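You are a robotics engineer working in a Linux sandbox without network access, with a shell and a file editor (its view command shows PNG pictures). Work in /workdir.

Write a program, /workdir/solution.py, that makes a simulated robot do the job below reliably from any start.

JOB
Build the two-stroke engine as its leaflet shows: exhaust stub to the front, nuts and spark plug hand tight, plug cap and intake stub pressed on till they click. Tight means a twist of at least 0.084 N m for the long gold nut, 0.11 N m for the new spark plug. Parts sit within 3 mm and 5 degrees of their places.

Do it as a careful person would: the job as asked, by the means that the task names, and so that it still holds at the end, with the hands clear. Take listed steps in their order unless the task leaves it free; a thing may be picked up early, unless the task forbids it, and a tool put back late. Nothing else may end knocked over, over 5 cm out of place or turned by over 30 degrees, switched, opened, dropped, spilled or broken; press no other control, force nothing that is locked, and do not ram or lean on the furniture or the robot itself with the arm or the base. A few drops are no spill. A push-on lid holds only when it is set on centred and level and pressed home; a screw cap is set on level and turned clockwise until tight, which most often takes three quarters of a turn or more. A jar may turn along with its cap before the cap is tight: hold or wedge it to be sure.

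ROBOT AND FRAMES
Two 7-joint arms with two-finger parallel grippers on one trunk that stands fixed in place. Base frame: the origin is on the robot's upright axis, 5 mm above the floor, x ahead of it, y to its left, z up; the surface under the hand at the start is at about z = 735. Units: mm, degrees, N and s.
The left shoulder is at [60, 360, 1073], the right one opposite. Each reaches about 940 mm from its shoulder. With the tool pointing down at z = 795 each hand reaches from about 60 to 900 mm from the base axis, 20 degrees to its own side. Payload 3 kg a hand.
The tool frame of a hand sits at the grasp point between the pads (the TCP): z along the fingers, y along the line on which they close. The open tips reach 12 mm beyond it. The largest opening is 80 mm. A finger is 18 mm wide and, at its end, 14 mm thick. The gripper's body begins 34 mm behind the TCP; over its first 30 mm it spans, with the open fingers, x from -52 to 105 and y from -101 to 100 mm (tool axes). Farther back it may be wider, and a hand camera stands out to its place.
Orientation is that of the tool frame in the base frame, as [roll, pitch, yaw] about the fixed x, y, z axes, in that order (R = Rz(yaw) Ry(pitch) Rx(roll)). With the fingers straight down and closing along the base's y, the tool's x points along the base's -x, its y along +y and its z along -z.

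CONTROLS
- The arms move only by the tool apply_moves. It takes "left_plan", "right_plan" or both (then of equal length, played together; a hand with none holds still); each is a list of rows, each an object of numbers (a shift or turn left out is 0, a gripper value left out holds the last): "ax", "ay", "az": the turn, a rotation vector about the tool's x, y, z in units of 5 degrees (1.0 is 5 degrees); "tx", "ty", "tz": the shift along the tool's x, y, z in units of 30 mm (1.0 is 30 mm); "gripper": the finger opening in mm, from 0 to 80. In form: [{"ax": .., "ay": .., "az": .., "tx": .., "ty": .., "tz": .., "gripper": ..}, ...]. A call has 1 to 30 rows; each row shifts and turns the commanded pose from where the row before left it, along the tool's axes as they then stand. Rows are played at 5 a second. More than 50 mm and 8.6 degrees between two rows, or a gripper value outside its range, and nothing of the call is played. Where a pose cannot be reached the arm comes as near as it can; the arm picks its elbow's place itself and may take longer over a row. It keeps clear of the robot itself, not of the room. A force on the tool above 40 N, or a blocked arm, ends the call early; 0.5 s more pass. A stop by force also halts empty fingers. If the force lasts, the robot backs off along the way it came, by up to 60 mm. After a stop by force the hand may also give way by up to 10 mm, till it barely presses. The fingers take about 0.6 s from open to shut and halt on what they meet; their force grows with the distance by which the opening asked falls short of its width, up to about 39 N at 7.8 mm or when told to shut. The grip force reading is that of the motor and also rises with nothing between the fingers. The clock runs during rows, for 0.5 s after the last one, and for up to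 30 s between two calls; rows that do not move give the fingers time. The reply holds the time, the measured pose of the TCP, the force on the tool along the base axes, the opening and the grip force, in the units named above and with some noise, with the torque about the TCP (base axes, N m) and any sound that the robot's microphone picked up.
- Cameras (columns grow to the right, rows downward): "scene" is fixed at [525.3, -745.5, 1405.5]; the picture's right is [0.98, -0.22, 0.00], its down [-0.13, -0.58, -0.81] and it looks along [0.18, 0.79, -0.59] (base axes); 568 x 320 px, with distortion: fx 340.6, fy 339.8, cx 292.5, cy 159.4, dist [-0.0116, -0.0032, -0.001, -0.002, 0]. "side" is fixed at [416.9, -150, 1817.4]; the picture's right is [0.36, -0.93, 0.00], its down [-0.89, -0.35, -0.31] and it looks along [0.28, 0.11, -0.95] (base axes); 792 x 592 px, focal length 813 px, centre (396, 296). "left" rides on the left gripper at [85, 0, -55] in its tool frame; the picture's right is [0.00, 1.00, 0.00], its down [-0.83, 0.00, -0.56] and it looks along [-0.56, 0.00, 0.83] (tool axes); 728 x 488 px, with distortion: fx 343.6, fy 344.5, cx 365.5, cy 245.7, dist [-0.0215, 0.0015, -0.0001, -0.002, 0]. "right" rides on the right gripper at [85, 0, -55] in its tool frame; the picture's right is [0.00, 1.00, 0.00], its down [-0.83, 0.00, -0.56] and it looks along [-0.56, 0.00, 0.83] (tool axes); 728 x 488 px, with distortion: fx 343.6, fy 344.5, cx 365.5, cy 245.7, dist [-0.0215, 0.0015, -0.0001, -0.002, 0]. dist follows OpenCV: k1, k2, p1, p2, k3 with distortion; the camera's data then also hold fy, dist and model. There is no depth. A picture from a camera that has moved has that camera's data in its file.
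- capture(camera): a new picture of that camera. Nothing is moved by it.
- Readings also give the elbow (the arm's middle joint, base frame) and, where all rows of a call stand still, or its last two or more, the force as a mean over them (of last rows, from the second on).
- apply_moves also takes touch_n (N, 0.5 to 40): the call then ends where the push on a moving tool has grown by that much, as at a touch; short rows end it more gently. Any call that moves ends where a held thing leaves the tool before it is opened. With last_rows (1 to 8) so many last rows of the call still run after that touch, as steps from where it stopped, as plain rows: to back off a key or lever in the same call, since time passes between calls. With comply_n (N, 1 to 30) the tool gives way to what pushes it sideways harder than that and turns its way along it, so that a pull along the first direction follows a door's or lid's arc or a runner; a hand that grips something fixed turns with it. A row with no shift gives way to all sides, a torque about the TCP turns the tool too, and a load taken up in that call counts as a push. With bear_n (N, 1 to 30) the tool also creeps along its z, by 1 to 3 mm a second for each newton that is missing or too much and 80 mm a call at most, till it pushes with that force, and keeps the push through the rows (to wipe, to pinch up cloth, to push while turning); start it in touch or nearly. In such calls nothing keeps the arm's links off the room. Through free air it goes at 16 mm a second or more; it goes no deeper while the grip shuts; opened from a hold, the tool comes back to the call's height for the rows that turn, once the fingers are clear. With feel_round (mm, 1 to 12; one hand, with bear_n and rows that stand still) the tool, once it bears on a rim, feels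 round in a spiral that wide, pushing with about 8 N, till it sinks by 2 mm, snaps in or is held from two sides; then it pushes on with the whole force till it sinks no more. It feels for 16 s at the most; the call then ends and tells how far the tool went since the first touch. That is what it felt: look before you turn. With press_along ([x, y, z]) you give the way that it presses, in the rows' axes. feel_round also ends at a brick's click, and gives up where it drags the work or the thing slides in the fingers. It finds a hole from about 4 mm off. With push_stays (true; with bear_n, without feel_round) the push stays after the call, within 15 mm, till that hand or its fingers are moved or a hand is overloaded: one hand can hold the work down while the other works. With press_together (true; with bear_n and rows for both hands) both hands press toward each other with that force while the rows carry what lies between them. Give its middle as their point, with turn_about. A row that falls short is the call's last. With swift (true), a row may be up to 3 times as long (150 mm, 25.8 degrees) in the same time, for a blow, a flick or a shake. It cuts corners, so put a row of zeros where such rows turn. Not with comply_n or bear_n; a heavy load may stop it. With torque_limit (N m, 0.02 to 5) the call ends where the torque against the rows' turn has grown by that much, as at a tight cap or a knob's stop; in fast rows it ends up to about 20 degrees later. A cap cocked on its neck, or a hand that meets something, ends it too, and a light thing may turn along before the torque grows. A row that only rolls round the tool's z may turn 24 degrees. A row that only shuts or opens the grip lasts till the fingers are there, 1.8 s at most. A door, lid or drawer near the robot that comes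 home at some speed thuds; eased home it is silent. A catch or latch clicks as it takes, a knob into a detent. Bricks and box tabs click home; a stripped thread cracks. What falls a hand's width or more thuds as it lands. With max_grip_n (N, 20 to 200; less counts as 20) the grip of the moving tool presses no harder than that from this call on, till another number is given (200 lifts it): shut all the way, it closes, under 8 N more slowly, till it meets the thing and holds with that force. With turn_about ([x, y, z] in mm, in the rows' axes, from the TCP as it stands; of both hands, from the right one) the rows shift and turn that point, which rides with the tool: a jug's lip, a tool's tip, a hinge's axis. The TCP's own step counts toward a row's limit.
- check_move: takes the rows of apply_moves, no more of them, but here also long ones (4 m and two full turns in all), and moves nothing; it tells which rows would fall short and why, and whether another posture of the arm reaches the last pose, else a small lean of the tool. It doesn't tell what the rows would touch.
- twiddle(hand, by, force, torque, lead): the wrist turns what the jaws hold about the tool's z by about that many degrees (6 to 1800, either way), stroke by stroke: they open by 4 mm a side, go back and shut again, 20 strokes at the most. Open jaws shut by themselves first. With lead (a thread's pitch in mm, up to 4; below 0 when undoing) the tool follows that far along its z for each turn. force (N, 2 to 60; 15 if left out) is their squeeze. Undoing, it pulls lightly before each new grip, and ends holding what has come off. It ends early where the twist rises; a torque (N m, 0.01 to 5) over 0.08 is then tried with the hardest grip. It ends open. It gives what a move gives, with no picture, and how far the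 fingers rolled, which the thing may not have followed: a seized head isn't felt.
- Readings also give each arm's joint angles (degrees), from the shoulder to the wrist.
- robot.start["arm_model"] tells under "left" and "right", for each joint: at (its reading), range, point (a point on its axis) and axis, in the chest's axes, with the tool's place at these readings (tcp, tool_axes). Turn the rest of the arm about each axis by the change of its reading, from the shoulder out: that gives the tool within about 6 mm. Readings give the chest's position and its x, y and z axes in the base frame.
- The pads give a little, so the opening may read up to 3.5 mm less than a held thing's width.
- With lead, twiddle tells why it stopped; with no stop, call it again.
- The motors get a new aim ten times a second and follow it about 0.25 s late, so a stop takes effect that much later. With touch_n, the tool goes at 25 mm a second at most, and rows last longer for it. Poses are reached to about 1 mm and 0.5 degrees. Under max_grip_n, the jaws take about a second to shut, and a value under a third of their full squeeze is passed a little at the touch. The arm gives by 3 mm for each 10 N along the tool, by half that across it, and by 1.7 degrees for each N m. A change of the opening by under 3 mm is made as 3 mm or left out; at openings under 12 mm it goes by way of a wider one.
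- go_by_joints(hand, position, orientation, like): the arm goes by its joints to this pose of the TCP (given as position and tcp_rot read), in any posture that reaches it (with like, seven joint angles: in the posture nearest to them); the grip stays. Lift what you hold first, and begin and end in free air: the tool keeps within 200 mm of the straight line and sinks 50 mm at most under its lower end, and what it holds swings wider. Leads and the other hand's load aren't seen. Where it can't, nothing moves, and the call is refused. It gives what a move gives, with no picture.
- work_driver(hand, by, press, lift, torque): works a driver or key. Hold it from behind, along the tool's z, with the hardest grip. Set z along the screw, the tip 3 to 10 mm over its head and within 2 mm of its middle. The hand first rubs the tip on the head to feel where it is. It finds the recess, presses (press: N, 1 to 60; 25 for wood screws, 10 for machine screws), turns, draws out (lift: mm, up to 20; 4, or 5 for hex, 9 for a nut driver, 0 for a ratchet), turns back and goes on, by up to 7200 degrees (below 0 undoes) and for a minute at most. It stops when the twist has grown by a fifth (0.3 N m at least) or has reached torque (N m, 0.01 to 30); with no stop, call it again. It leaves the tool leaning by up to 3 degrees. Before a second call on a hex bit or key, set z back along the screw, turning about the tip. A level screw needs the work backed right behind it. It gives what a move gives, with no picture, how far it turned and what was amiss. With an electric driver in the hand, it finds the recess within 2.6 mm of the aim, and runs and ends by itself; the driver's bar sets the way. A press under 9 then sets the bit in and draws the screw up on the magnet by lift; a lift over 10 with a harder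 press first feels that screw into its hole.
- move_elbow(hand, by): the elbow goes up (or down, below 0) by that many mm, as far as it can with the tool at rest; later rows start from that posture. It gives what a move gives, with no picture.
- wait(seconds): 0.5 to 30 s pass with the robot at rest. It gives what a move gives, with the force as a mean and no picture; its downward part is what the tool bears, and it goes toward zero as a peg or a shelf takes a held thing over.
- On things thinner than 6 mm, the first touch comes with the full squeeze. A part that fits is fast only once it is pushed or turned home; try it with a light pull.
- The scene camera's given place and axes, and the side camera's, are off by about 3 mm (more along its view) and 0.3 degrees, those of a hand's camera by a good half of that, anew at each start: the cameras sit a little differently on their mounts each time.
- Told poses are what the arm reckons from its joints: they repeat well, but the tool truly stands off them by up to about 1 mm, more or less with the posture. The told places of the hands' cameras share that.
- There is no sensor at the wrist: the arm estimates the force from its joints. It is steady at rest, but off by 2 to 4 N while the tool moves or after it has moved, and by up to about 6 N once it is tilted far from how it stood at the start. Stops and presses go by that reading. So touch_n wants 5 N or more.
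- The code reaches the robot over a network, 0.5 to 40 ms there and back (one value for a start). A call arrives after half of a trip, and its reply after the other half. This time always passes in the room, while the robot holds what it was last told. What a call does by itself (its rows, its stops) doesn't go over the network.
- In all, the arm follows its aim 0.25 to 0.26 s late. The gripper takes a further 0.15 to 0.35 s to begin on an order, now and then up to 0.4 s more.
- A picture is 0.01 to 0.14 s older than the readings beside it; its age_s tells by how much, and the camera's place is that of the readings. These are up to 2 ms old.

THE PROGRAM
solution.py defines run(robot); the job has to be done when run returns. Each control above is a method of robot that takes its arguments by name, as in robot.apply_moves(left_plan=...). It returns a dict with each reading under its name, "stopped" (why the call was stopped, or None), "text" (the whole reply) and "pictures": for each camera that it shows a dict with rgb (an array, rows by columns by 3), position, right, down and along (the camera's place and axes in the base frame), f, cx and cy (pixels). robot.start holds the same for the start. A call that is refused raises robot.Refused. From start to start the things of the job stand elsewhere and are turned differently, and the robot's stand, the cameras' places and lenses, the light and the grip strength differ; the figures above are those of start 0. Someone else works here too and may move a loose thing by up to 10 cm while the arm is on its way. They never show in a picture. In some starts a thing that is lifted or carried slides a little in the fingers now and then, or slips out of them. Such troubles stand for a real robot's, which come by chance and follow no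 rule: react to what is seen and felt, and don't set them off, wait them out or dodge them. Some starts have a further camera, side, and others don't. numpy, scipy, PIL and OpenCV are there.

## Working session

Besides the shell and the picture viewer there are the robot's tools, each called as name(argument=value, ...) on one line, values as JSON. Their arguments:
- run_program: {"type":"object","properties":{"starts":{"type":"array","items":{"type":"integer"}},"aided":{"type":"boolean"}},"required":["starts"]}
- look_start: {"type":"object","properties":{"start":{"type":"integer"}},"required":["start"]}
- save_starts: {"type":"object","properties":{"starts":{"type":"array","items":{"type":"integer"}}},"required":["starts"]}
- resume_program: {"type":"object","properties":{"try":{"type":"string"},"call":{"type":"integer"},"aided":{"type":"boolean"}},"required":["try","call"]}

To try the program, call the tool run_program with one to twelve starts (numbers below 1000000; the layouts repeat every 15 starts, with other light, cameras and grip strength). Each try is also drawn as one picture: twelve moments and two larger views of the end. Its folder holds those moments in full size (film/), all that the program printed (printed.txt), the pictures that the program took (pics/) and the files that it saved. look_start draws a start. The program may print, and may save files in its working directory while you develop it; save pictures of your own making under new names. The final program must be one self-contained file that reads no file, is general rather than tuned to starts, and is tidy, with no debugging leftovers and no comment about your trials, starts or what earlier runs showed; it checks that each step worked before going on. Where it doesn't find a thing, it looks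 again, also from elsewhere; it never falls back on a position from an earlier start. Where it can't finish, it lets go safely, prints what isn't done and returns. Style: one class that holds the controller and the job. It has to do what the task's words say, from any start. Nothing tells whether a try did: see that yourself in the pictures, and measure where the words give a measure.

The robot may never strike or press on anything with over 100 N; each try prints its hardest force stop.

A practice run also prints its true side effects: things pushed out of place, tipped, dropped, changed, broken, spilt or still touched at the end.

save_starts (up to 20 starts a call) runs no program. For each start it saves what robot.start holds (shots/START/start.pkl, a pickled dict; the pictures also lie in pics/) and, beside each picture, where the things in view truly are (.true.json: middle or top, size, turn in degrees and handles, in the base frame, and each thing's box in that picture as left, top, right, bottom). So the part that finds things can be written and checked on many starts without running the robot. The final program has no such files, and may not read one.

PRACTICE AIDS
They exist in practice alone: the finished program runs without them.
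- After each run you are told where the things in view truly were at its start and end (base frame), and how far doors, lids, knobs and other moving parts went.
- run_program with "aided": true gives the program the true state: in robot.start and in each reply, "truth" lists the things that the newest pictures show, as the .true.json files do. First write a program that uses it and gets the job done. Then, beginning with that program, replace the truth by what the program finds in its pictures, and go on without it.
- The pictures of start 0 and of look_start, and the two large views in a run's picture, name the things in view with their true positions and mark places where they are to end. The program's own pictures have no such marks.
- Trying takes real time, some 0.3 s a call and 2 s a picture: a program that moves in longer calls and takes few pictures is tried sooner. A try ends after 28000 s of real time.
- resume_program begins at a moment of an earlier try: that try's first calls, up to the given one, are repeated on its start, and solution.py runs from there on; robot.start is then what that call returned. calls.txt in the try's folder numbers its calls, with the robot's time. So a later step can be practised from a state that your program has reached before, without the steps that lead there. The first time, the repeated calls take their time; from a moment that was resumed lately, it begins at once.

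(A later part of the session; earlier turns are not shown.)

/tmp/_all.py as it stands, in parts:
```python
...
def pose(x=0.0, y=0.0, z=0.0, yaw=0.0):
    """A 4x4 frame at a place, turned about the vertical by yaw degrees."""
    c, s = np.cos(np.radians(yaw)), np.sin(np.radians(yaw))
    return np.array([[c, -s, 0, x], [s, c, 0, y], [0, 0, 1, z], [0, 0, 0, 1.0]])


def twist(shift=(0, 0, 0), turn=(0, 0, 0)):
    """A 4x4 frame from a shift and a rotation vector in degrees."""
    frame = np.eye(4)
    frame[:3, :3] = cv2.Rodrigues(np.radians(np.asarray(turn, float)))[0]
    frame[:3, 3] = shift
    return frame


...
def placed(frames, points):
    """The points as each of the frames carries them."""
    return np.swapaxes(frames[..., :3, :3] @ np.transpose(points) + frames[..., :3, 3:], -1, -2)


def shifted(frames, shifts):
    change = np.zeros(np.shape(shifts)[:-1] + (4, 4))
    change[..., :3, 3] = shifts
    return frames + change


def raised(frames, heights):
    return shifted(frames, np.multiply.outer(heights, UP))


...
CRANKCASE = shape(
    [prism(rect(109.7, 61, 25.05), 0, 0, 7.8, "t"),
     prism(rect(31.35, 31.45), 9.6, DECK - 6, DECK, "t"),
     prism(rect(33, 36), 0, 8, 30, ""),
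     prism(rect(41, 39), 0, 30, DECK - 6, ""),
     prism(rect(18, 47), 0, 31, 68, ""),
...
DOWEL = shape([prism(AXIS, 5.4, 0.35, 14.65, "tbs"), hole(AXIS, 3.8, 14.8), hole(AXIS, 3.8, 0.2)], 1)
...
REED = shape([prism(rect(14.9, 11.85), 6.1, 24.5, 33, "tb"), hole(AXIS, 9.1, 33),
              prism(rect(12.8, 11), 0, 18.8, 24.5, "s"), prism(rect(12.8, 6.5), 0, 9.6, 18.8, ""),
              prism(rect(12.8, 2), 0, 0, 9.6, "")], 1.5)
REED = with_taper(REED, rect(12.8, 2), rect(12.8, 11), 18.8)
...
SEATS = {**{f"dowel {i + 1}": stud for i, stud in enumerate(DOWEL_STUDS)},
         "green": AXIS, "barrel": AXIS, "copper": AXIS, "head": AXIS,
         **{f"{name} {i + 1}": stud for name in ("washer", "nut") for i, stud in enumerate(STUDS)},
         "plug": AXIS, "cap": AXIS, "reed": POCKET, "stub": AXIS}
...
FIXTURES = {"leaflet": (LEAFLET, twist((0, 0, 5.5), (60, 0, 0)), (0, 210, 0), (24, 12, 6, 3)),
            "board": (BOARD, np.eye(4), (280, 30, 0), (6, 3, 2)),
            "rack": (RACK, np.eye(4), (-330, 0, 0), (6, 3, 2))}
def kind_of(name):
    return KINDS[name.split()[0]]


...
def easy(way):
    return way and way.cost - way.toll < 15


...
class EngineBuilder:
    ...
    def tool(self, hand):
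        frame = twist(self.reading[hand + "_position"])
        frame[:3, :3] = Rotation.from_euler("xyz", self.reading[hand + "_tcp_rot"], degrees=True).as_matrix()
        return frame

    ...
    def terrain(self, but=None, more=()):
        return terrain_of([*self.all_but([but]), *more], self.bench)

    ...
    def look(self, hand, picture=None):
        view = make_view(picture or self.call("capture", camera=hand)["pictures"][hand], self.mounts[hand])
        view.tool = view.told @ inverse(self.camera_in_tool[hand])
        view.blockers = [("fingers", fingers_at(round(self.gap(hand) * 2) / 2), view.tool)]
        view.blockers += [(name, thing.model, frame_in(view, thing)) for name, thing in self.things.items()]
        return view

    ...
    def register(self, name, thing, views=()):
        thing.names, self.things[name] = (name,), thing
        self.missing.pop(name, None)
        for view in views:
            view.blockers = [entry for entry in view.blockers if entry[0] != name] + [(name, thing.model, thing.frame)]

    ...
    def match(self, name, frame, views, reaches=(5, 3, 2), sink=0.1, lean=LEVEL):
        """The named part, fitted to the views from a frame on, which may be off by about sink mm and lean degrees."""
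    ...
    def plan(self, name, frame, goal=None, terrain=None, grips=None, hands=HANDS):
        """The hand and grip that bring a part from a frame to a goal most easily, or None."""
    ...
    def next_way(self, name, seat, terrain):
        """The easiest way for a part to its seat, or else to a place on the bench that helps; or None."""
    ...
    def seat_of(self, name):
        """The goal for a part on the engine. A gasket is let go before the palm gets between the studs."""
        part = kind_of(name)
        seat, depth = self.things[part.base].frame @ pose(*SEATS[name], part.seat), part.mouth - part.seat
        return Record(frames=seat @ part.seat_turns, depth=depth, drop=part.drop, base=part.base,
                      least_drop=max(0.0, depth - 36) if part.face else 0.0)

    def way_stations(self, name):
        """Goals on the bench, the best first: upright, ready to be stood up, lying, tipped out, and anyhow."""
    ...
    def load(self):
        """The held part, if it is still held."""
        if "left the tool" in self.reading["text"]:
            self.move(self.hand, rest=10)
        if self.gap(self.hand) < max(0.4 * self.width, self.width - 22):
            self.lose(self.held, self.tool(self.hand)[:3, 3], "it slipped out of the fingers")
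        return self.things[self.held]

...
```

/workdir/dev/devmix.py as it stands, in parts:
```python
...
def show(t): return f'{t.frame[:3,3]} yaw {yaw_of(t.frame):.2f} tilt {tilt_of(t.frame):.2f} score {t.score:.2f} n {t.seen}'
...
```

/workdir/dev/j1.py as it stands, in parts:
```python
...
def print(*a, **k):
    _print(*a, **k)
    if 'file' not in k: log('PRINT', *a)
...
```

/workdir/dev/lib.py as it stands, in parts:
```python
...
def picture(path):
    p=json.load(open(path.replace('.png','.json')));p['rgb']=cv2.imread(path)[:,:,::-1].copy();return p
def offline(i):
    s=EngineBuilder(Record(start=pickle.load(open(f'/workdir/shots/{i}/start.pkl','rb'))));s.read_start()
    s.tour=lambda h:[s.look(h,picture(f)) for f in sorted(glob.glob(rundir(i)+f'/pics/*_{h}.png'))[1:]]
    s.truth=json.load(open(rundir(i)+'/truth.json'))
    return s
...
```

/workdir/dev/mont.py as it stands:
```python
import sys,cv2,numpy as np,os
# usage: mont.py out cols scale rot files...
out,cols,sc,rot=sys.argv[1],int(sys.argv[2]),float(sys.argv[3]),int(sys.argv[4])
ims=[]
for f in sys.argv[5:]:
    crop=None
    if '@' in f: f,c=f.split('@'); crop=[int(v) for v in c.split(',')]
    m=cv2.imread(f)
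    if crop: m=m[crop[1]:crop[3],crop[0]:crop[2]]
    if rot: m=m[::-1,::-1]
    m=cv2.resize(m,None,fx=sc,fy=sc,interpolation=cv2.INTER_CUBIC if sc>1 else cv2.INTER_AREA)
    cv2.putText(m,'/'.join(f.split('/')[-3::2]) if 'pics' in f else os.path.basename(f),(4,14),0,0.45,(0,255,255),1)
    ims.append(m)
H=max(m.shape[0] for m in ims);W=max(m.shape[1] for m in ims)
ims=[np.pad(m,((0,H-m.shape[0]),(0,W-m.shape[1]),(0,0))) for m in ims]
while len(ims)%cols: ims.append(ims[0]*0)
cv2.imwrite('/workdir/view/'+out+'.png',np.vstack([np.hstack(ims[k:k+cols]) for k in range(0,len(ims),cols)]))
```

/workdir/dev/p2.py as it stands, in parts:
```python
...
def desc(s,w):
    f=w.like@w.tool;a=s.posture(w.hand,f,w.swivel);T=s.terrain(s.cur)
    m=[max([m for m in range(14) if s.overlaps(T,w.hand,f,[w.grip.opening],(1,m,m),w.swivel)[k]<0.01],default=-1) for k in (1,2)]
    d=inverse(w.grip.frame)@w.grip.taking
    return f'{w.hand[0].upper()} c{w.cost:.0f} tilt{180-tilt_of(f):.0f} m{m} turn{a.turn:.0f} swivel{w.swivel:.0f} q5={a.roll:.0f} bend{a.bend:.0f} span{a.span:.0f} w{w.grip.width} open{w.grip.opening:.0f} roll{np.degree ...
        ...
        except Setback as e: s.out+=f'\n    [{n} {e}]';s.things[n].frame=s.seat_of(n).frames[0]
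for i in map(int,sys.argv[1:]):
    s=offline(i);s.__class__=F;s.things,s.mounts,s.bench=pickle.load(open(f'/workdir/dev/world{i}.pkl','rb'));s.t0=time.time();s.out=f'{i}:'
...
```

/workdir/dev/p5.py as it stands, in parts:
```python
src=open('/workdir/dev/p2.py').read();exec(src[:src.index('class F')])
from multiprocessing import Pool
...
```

View /workdir/runs/052_start258/film.png

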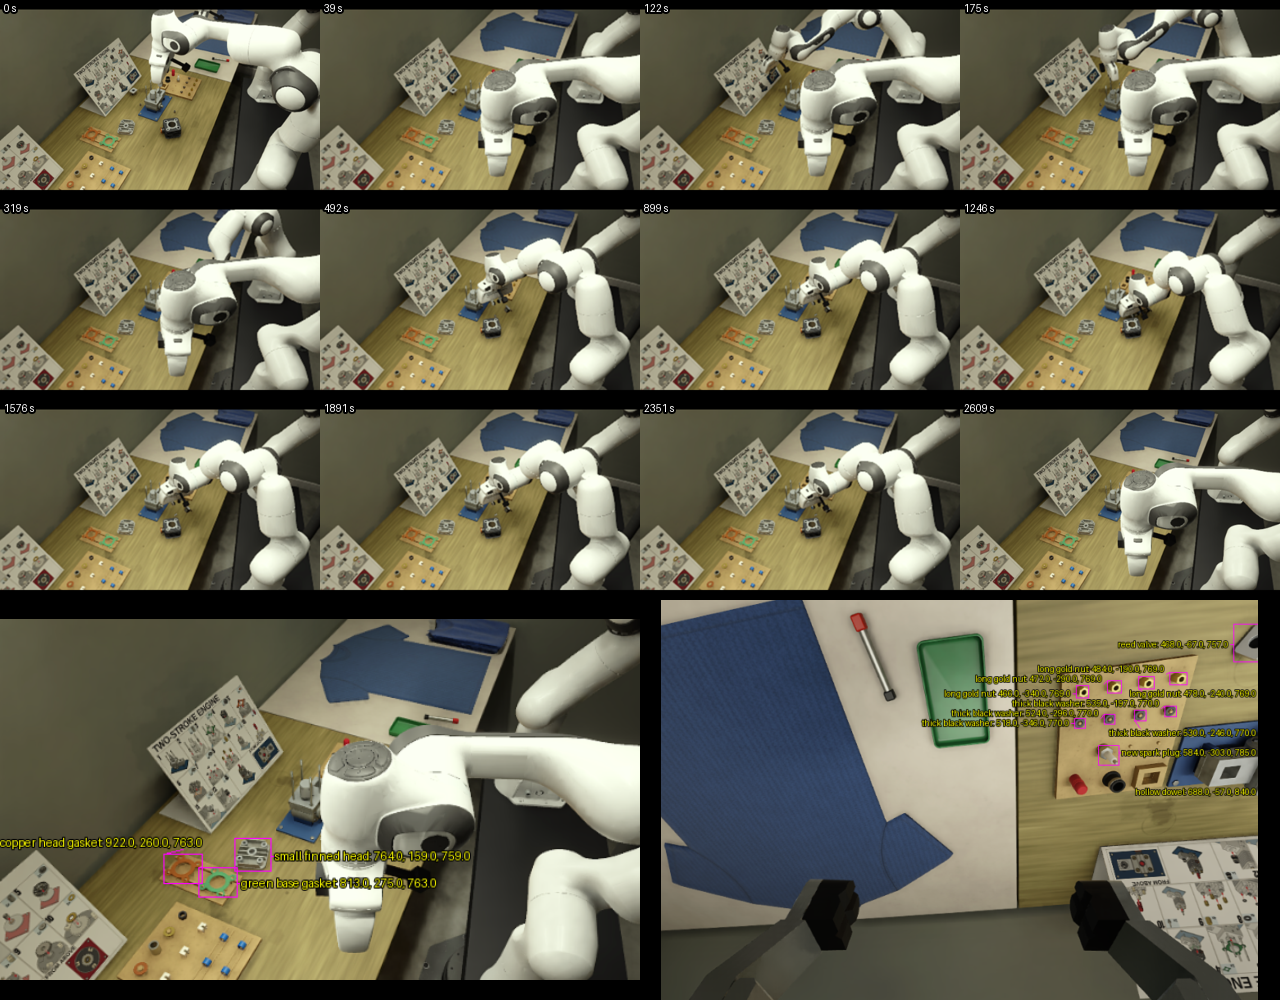

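```bash
cd /workdir && export OMP_NUM_THREADS=1 && cat src/40_kinds.py | sed -n 1,152p; cat dev/end.py; F=($(ls runs/052_start258/pics/*left.png | sort -V)); echo ${#F[@]}; python dev/mont.py a 4 0.55 1 ${F[@]:36:16}
```

```text
# ------------------------------------------------------------------- steps

ROUND = 15              # the step in which the turns of a round part are tried
BLIND = 10              # the risk of a grip in which a part may turn anyhow
LEANS = (0, 12, -12, 24, -24, 35, -35, 45, -45, 54, -54, 70, -70, 90, -90, 112, -112, 135, -135, 158, -158, 180)


def grip_at(width, zone, spot, opening, play=0.0, pitch=0.0, roll=0.0, offset=(0.0, 0.0, 0.0), risk=0):
    """A way to hold a part that is so wide along a zone of points: tool poses in the part's frame.

    The pads take it at a spot, leaning by a pitch about their closing line; the spot could as well be turned by up to
    play degrees. A hand that is rolled or off centre as it closes (taking) pushes a light part into line (frame).
    A grip with a risk is only good for moving the part to a better place.
    """
    lean = twist(turn=(0, pitch, 0)) @ twist((-offset[0], 0, -PAD - offset[2]))
    return Record(width=width, zone=zone, spot=spot, opening=opening, play=play, frame=spot @ DOWN @ lean,
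                  taking=spot @ DOWN @ twist(turn=(roll, 0, 0)) @ lean @ pose(y=-offset[1]),
                  plain=pitch == roll == 0, risk=risk, cost=(min(abs(pitch), 54) / 18) ** 2 + (roll / 7) ** 2 + risk)


def grips(width, zone, height, spots=((0, 0, 0),), pitches=LEANS, rolls=(0,), spare=12.0, play=90.0, risk=0):
    """The usual grips at a height and at spots (x, y, yaw), where a part is so wide between the heights of a zone."""
    return [grip_at(width, np.linspace((x, y, zone[0]), (x, y, zone[1]), 21), pose(x, y, height, yaw), width + spare,
                    play, pitch, roll, risk=risk) for pitch in pitches for roll in rolls for x, y, yaw in spots]


def end_grips(length, radius, yaws=(0,), out=0.0, pitches=(0, 20, -20)):
    """Grips of a lying part by its two ends, out mm from its axis."""
    zone = np.linspace((-radius, 0, 0), (radius, 0, 0), 21)
    sides = [pose(yaw=yaw) @ pose(out, 0, length / 2) for yaw in yaws]
    return [grip_at(length, carry(side, zone), side @ pose(yaw=90) @ twist(turn=(90, 0, 0)) @ pose(yaw=flip),
                    length + 10, 4.0, pitch) for side in sides for flip in (0, 180) for pitch in pitches]


def blind_grips(model, frame):
    """Grips across the middle of a part, however it lies, from all sides."""
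    for spot in inverse(frame) @ shifted(turns(60), carry(frame, model.middle)):
        points = carry(inverse(spot), model.skin)
        opening = 2 * np.abs(placed(np.array([pose(yaw=yaw) for yaw in (-30, 0, 30)]), points)[..., 1]).max() + 7
        zone = np.outer(np.linspace(-1, 1, 21) * max(1, np.ptp(points[:, 2]) / 4), UP)
        if opening <= 80:
            yield grip_at(10, carry(spot, zone), spot, opening, 30, risk=BLIND)


def wall_spots(radius):
    """The spots for grips that have one finger in a part's bore."""
    return [(radius * x, radius * y, 90 * x * x + flip)
            for flip in (0, 180) for x, y in ((1, 0), (-1, 0), (0, 1), (0, -1))]


def bite_of(zone):
    """How well the pads cover a grip's zone that is given in the tool's frame; 1 is ample."""
    length = norm(zone[..., -1, :] - zone[..., 0, :], axis=-1).max()
    inside = np.minimum(PAD_HALF - np.abs(zone[..., 0]), np.minimum(TIP - zone[..., 2], zone[..., 2] + 5))
    return (inside > min(1.5, length / 5)).mean(-1) * length / min(length, 10)


def kind(label, model, holds, period, base, seat, mouth, drop, tumbles=(), two_ended=False, squeeze=200,
         lead=None, thread=0.0, pressed=False, face=None, gaps=(-4, 3)):
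    """A kind of part. It looks the same every period degrees, and if two-ended also upside down.

    Its foot belongs at the height seat on its base, and meets its guide at the height mouth. It may be let go
    up to drop mm above the seat, and screws on from there by thread mm. tumbles are the turns in which it can lie
    when it has fallen over. A flat ring shows its colour at the radius face. As it gives or turns in a grip, the
    fingers' opening may differ from the grip's width by gaps.
    """
    likes = turns(period)
    if two_ended:
        flip = twist(model.middle) @ twist(turn=(180, 0, 0)) @ pose(yaw=90 * (period == 180)) @ twist(-model.middle)
        likes = np.concatenate([likes, flip @ likes])
    spins = {60: (15, 30, 45), 180: (90,), 360: (90, 180, 270)}.get(period, ())
    twins = [pose(yaw=spin) for spin in (0, *spins)]        # the turns that a picture hardly tells apart
    twins += [twin @ twist(2 * model.middle * UP, UPSIDE_DOWN) for twin in twins if model is BARREL]
    rests = []
    for fallen in (twist(turn=turn) for turn in [(0, 0, 0), *tumbles]):
        yaws = turns(6)[:1 if period == ROUND else period // 6] if abs(fallen[2, 2]) > 0.9 else turns(12)
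        fallen = grounded(model, fallen) if fallen[2, 2] < 1 else fallen
        rests.append(yaws[:15 if two_ended and period < 180 else None] @ fallen)
    return Record(label=label, model=model, grips=holds, period=period, likes=likes, base=base, seat=seat, mouth=mouth,
                  drop=drop, rests=rests, squeeze=squeeze, lead=lead, thread=thread, pressed=pressed, face=face,
                  slides_down=two_ended and not lead, seat_turns=turns(ROUND if lead else period),
                  gaps=gaps, twins=twins, half_turns=likes[np.abs(likes[:, 0, 0]) > 0.99])


UPSIDE_DOWN = (180, 0, 0)
GASKET_GRIPS = (grips(64, (0.5, 2.5), 4.5, [(0, 0, 0), (0, 0, 90)], LEANS[:7], play=4)
                + grips(13, (0.5, 2.5), 4.5, wall_spots(25.5)[::2], LEANS[:7], play=4, risk=4))
DOWEL_GRIPS = (grips(10.5, (0, 15), 11, pitches=(*LEANS[:15], 62, -62), rolls=(0, 12, -12), spare=10)
               + end_grips(15, 5.3))
WASHER_GRIPS = grips(16.5, (0.5, 2.5), 5, pitches=LEANS[:11])
WASHER_GRIPS += [grip_at(16.5, WASHER_GRIPS[0].zone, pose(z=5), 28.5, 90, pitch, 0, (-5 * np.sign(pitch), 0, 0))
                 for pitch in (12, -12, 20, -20)]       # with the pads' lower corners
BARREL_GRIPS = (grips(26.5, (45, 61), 57, wall_spots(32.7), LEANS[:5], play=1)
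                + grips(26.5, (1, 17), 5, wall_spots(32.7), (150, -150), play=1)
                + end_grips(61.5, 10, (0, 90, 180, 270), 29))
NUT_GRIPS = (grips(13, (0, 18), 12, [(0, 0, 30)], LEANS[:11]) + grips(14.5, (0, 18), 12, pitches=LEANS[7:15])
             + end_grips(18, 6.5))
PLUG_GRIPS = (grips(11.2, (28, 55), 42, [(0, 0, 0), (0, 0, 30)], (*LEANS[:17], 62, -62), spare=16)
              + end_grips(65, 3))
STICK_GRIPS = grips(11.2, (28, 55), 49, [(0, 0, 0), (0, 0, 30)], (0, 45, -45, 62, -62), spare=16)
REED_GRIPS = (grips(36, (24.7, 33), 31, play=8) + grips(42, (24.7, 33), 31, [(0, 0, 90)], play=8)
              + grips(50, (24.7, 33), 31, [(0, 0, 51.4), (0, 0, -51.4)], LEANS[:7], play=10, risk=8)
              + grips(25.6, (6, 20), 12, [(0, 0, 90)], (128, -128, 140, -140, 150, -150, 180)))
KINDS = {
    "dowel": kind("dowel", DOWEL, DOWEL_GRIPS, ROUND,
                  "crankcase", DECK - 4.5, STUD_TOP, 95, [(0, 90, 0)], two_ended=True),
    "green": kind("green base gasket", BASE_GASKET, GASKET_GRIPS, 180,
                  "crankcase", DECK - 0.8, STUD_TOP, 95, two_ended=True, squeeze=20, face=26.5),
    "barrel": kind("cylinder barrel", BARREL, BARREL_GRIPS, 360,
                   "crankcase", DECK + 2, STUD_TOP, 9, [(0, 90, 0), (0, -90, 0), (-90, 0, 0), UPSIDE_DOWN]),
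    "copper": kind("copper head gasket", HEAD_GASKET, GASKET_GRIPS, 180,
                   "crankcase", DECK + 63.3, STUD_TOP, 32, two_ended=True, squeeze=20, face=26.5),
    "head": kind("head", HEAD, grips(34, (10, 25.5), 20, [(0, 0, 90)], LEANS[:7], spare=10, play=1), 180,
                 "crankcase", DECK + 64.5, STUD_TOP, 8),
    "washer": kind("washer", WASHER, WASHER_GRIPS, ROUND,
                   "crankcase", DECK + 91.1, STUD_TOP, 8, [(0, 90, 0)], two_ended=True, face=6.4),
    "nut": kind("long gold nut", NUT, NUT_GRIPS, 60,
                "crankcase", DECK + 100.3, STUD_TOP, 0, [(0, 90, 0)], two_ended=True, lead=1.0, thread=6.2),
    "plug": kind("spark plug", PLUG, PLUG_GRIPS, 60,
                 "head", 19, 25.7, 0, [(0, 90, 0), (0, 97, 0)], lead=1.25, thread=5.1),
    "cap": kind("plug cap", CAP, grips(20.6, (8, 42), 30) + end_grips(45.5, 8), ROUND,
                "plug", 37, 66, 0, [(0, 90, 0), UPSIDE_DOWN], pressed=True),
    "reed": kind("reed valve", REED, REED_GRIPS, 180,
                 "crankcase", INTAKE - 24, INTAKE, 8, [(56.5, 0, 0), (0, 71.5, 0), (82, 0, 0), UPSIDE_DOWN],
                 gaps=(-16, 9)),
    "stub": kind("intake stub", STUB, grips(26.2, (11, 37), 27), ROUND,
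                 "reed", 28.2, 34, 0, [(0, 97, 0), UPSIDE_DOWN], pressed=True, gaps=(-15.5, 3)),
}

# The parts in the leaflet's order, each with its place on its base.
SEATS = {**{f"dowel {i + 1}": stud for i, stud in enumerate(DOWEL_STUDS)},
         "green": AXIS, "barrel": AXIS, "copper": AXIS, "head": AXIS,
         **{f"{name} {i + 1}": stud for name in ("washer", "nut") for i, stud in enumerate(STUDS)},
         "plug": AXIS, "cap": AXIS, "reed": POCKET, "stub": AXIS}

# The pegs, holes and rails that the kit's holders have for the parts.
HOLDERS = {"green": ("rack", (0, -55, 15.6)), "copper": ("rack", (0, 55, 15.6)),
           **{f"washer {i + 1}": ("board", (x, -40, 23)) for i, x in enumerate(PEGS)},
           **{f"nut {i + 1}": ("board", (x, -92, 14)) for i, x in enumerate(PEGS)},
           "plug": ("board", (25, 20, 6.5)), "cap": ("board", (72, 75, 14)),
           "stub": ("board", (0, 85, 8.7)), "reed": ("board", (-68, 85.2, 5))}

# How each fixture leans, on which side of the crankcase it is sought, and how far its edges are followed.
FIXTURES = {"leaflet": (LEAFLET, twist((0, 0, 5.5), (60, 0, 0)), (0, 210, 0), (24, 12, 6, 3)),
            "board": (BOARD, np.eye(4), (280, 30, 0), (6, 3, 2)),
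            "rack": (RACK, np.eye(4), (-330, 0, 0), (6, 3, 2))}


def kind_of(name):
    return KINDS[name.split()[0]]


exec(open('/workdir/dev/f0.py').read())
ims=[]
for d in sorted(glob.glob(f'/workdir/runs/{sys.argv[1]}_start*')):
    st=d.split('start')[1];s=offline(0);P=picture(d+'/pics/000_scene.png');v=make_view(P,guess(None,np.eye(4),[1]*6))
    for h in HANDS: s.robot.start['pictures'][h]=picture(d+f'/pics/000_{h}.png')
    c=s.find_crankcase([s.look(h,s.robot.start['pictures'][h]) for h in HANDS]);c=c.frame if c else pose(660,50,740,-90)
    im=cv2.imread(sorted(glob.glob(d+'/film/*'))[-1]);k=im.shape[1]/v.rgb.shape[1];p=project(v,carry(c,(30,0,130)))*k;r=170*k*v.focal[0]/carry(inverse(v.told),c[:3,3])[2];z=130/r
    im=cv2.warpAffine(im,np.array([[z,0,80-z*p[0]],[0,z,130-z*p[1]]]),(160,260),flags=cv2.INTER_CUBIC);im=np.uint8(255*(im/255.)**.75);cv2.putText(im,st,(2,14),0,.5,(0,255,255),1);ims.append(im)
ims+=[ims[0]*0]*(-len(ims)%6)
cv2.imwrite('../view/a.png',np.vstack([np.hstack(ims[i:i+6]) for i in range(0,len(ims),6)]))
248
```

View /workdir/view/a.png

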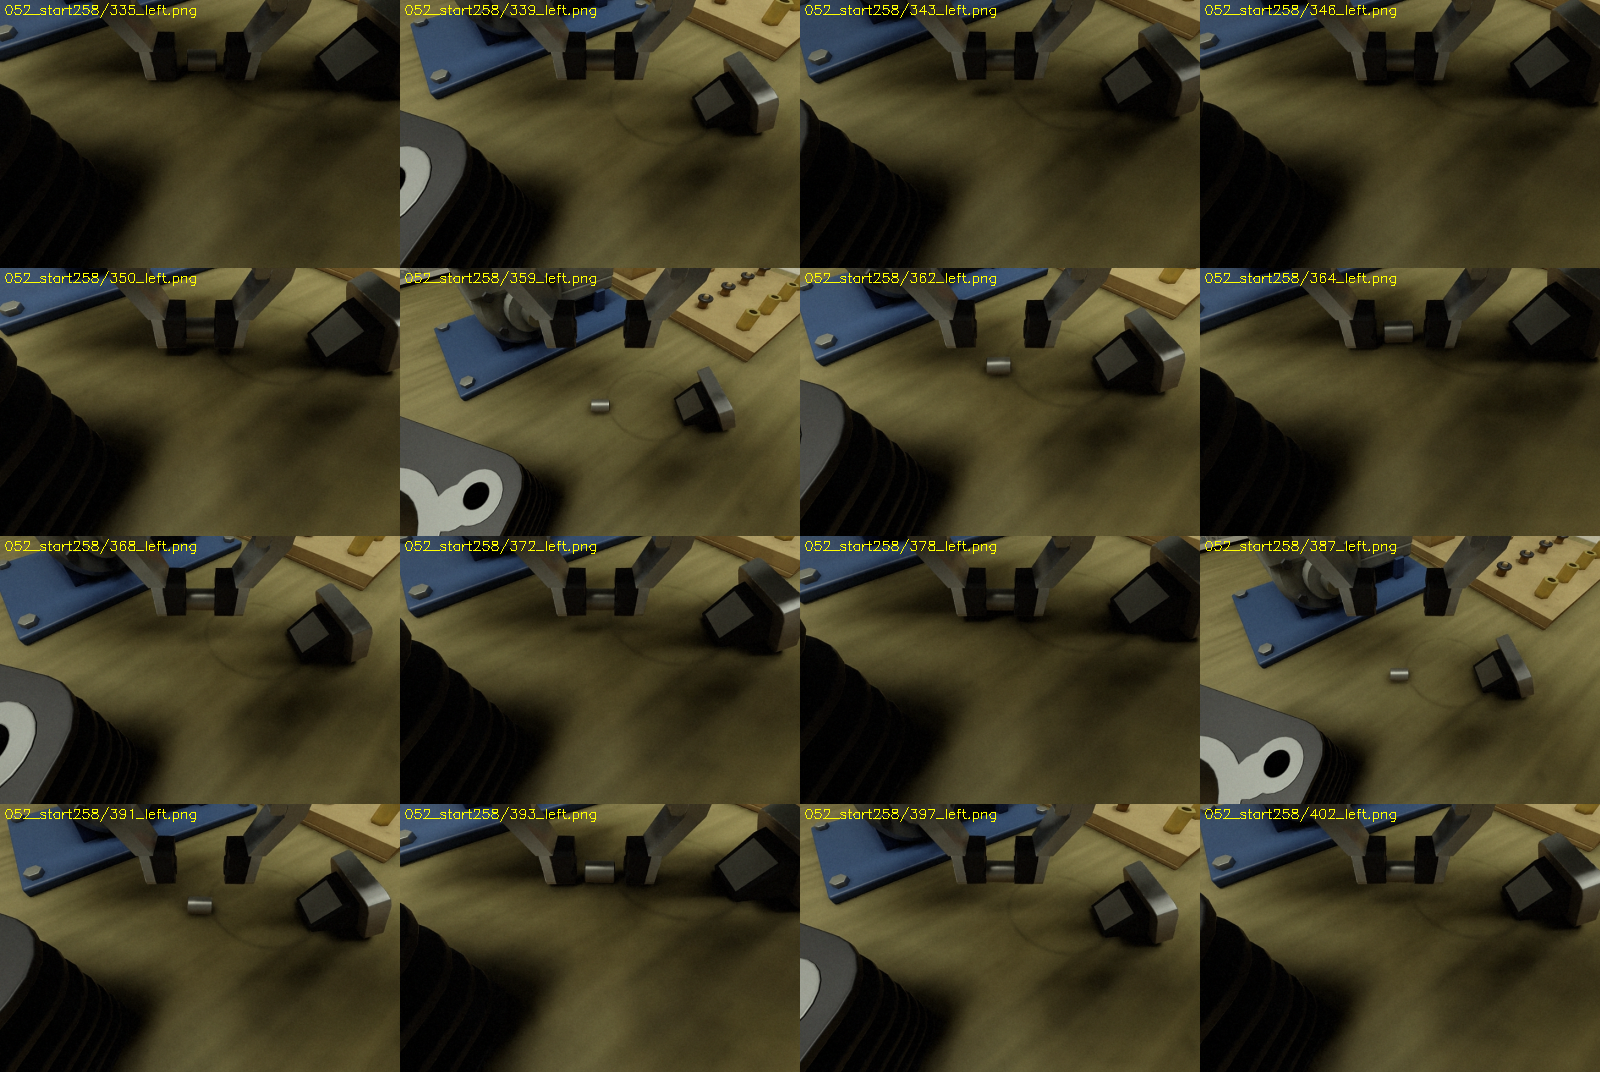

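```bash
cd /workdir && export OMP_NUM_THREADS=1 && cat > dev/w1.py <<'E'
src=open('/workdir/dev/p2.py').read();exec(src[:src.index('for i in map')])
s=offline(3);s.things,s.mounts,s.bench=pickle.load(open(f'/workdir/dev/world3.pkl','rb'))
for n,t in s.things.items(): t.model=kind_of(n).model if n in SEATS else CRANKCASE if n=='crankcase' else FIXTURES[n][0]
dz=746-s.bench
for t in s.things.values(): t.frame=raised(t.frame,dz)
s.bench+=dz
V=[s.look('left',picture(f'/workdir/runs/052_start258/pics/{k}_left.png')) for k in (359,362,364)]
n=s.cur='dowel 2';s.things['dowel 1'].frame=s.seat_of('dowel 1').frames[0];s.fitted=['dowel 1']
R=np.vstack(kind_of('reed').rests[1:3]);R=shifted(R,(np.array([468,-67,0])-placed(R,[REED.middle])[:,0])*[1,1,0]+[0,0,s.bench])
for v in V: v.blockers=v.blockers[:1]
s.register('reed',max((s.match('reed',f,V[:2],(10,6,3,2)) for f in R),key=merit_of));print(show(s.things['reed']))
y=V[2].tool[:3,1];yaw=np.degrees(np.arctan2(y[1],y[0]));print(V[2].tool,yaw)
s.things[n].frame=pose(524,-11,s.bench+5.4,yaw)@twist(turn=(0,90,0))@twist((0,0,-7.5))
pickle.dump((s.things,s.mounts,s.bench),open('/tmp/w258.pkl','wb'))
T=s.terrain(n);seat=s.seat_of(n)
for d,g in enumerate([seat]+s.way_stations(n)):
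    w=s.plan(n,s.things[n].frame,g,T);print(d,len(g.frames),w and desc(s,w), np.unique((placed(g.frames,[DOWEL.middle])[:,0,:2]/20).round()*20,axis=0).tolist() if d==2 else '')
for st in (np.inf,2):
    s.stages[n]=st;t0=time.time();w=s.next_way(n,seat,T);print(st,w.detour,w.toll,desc(s,w),easy(w),time.time()-t0)
E
python dev/w1.py;  F=($(ls runs/052_start258/pics/*t.png | sort -V)); python dev/mont.py a 5 0.42 1 ${F[@]:44:25}
```

```text
[474.44 -58.76 748.07] yaw -40.56 tilt 56.50 score 0.80 n 375
[[ -0.66   0.75  -0.01 523.42]
 [  0.75   0.66   0.   -13.22]
 [  0.01  -0.    -1.   758.09]
 [  0.     0.     0.     1.  ]] 41.60801741419373
0 24 None 
1 12 None 
2 12 L c1 tilt0 m[10, 13] turn35 swivel0 q5=0 bend27 span517 w15 open25 roll0 bite0.9 [[520.0, -20.0], [520.0, -0.0], [540.0, -20.0], [540.0, -0.0]]
3 32 L c1 tilt0 m[10, 13] turn35 swivel0 q5=0 bend27 span517 w15 open25 roll0 bite0.9 
4 32 L c1 tilt0 m[10, 13] turn35 swivel0 q5=0 bend27 span517 w15 open25 roll0 bite0.9 
5 32 L c1 tilt0 m[10, 13] turn35 swivel0 q5=0 bend27 span517 w15 open25 roll0 bite0.9 
inf 2 14 L c15 tilt0 m[10, 13] turn35 swivel0 q5=0 bend27 span517 w15 open25 roll0 bite0.9 True 112.80662941932678
2 2 28 L c29 tilt0 m[10, 13] turn35 swivel0 q5=0 bend27 span517 w15 open25 roll0 bite0.9 True 110.615149974823
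```

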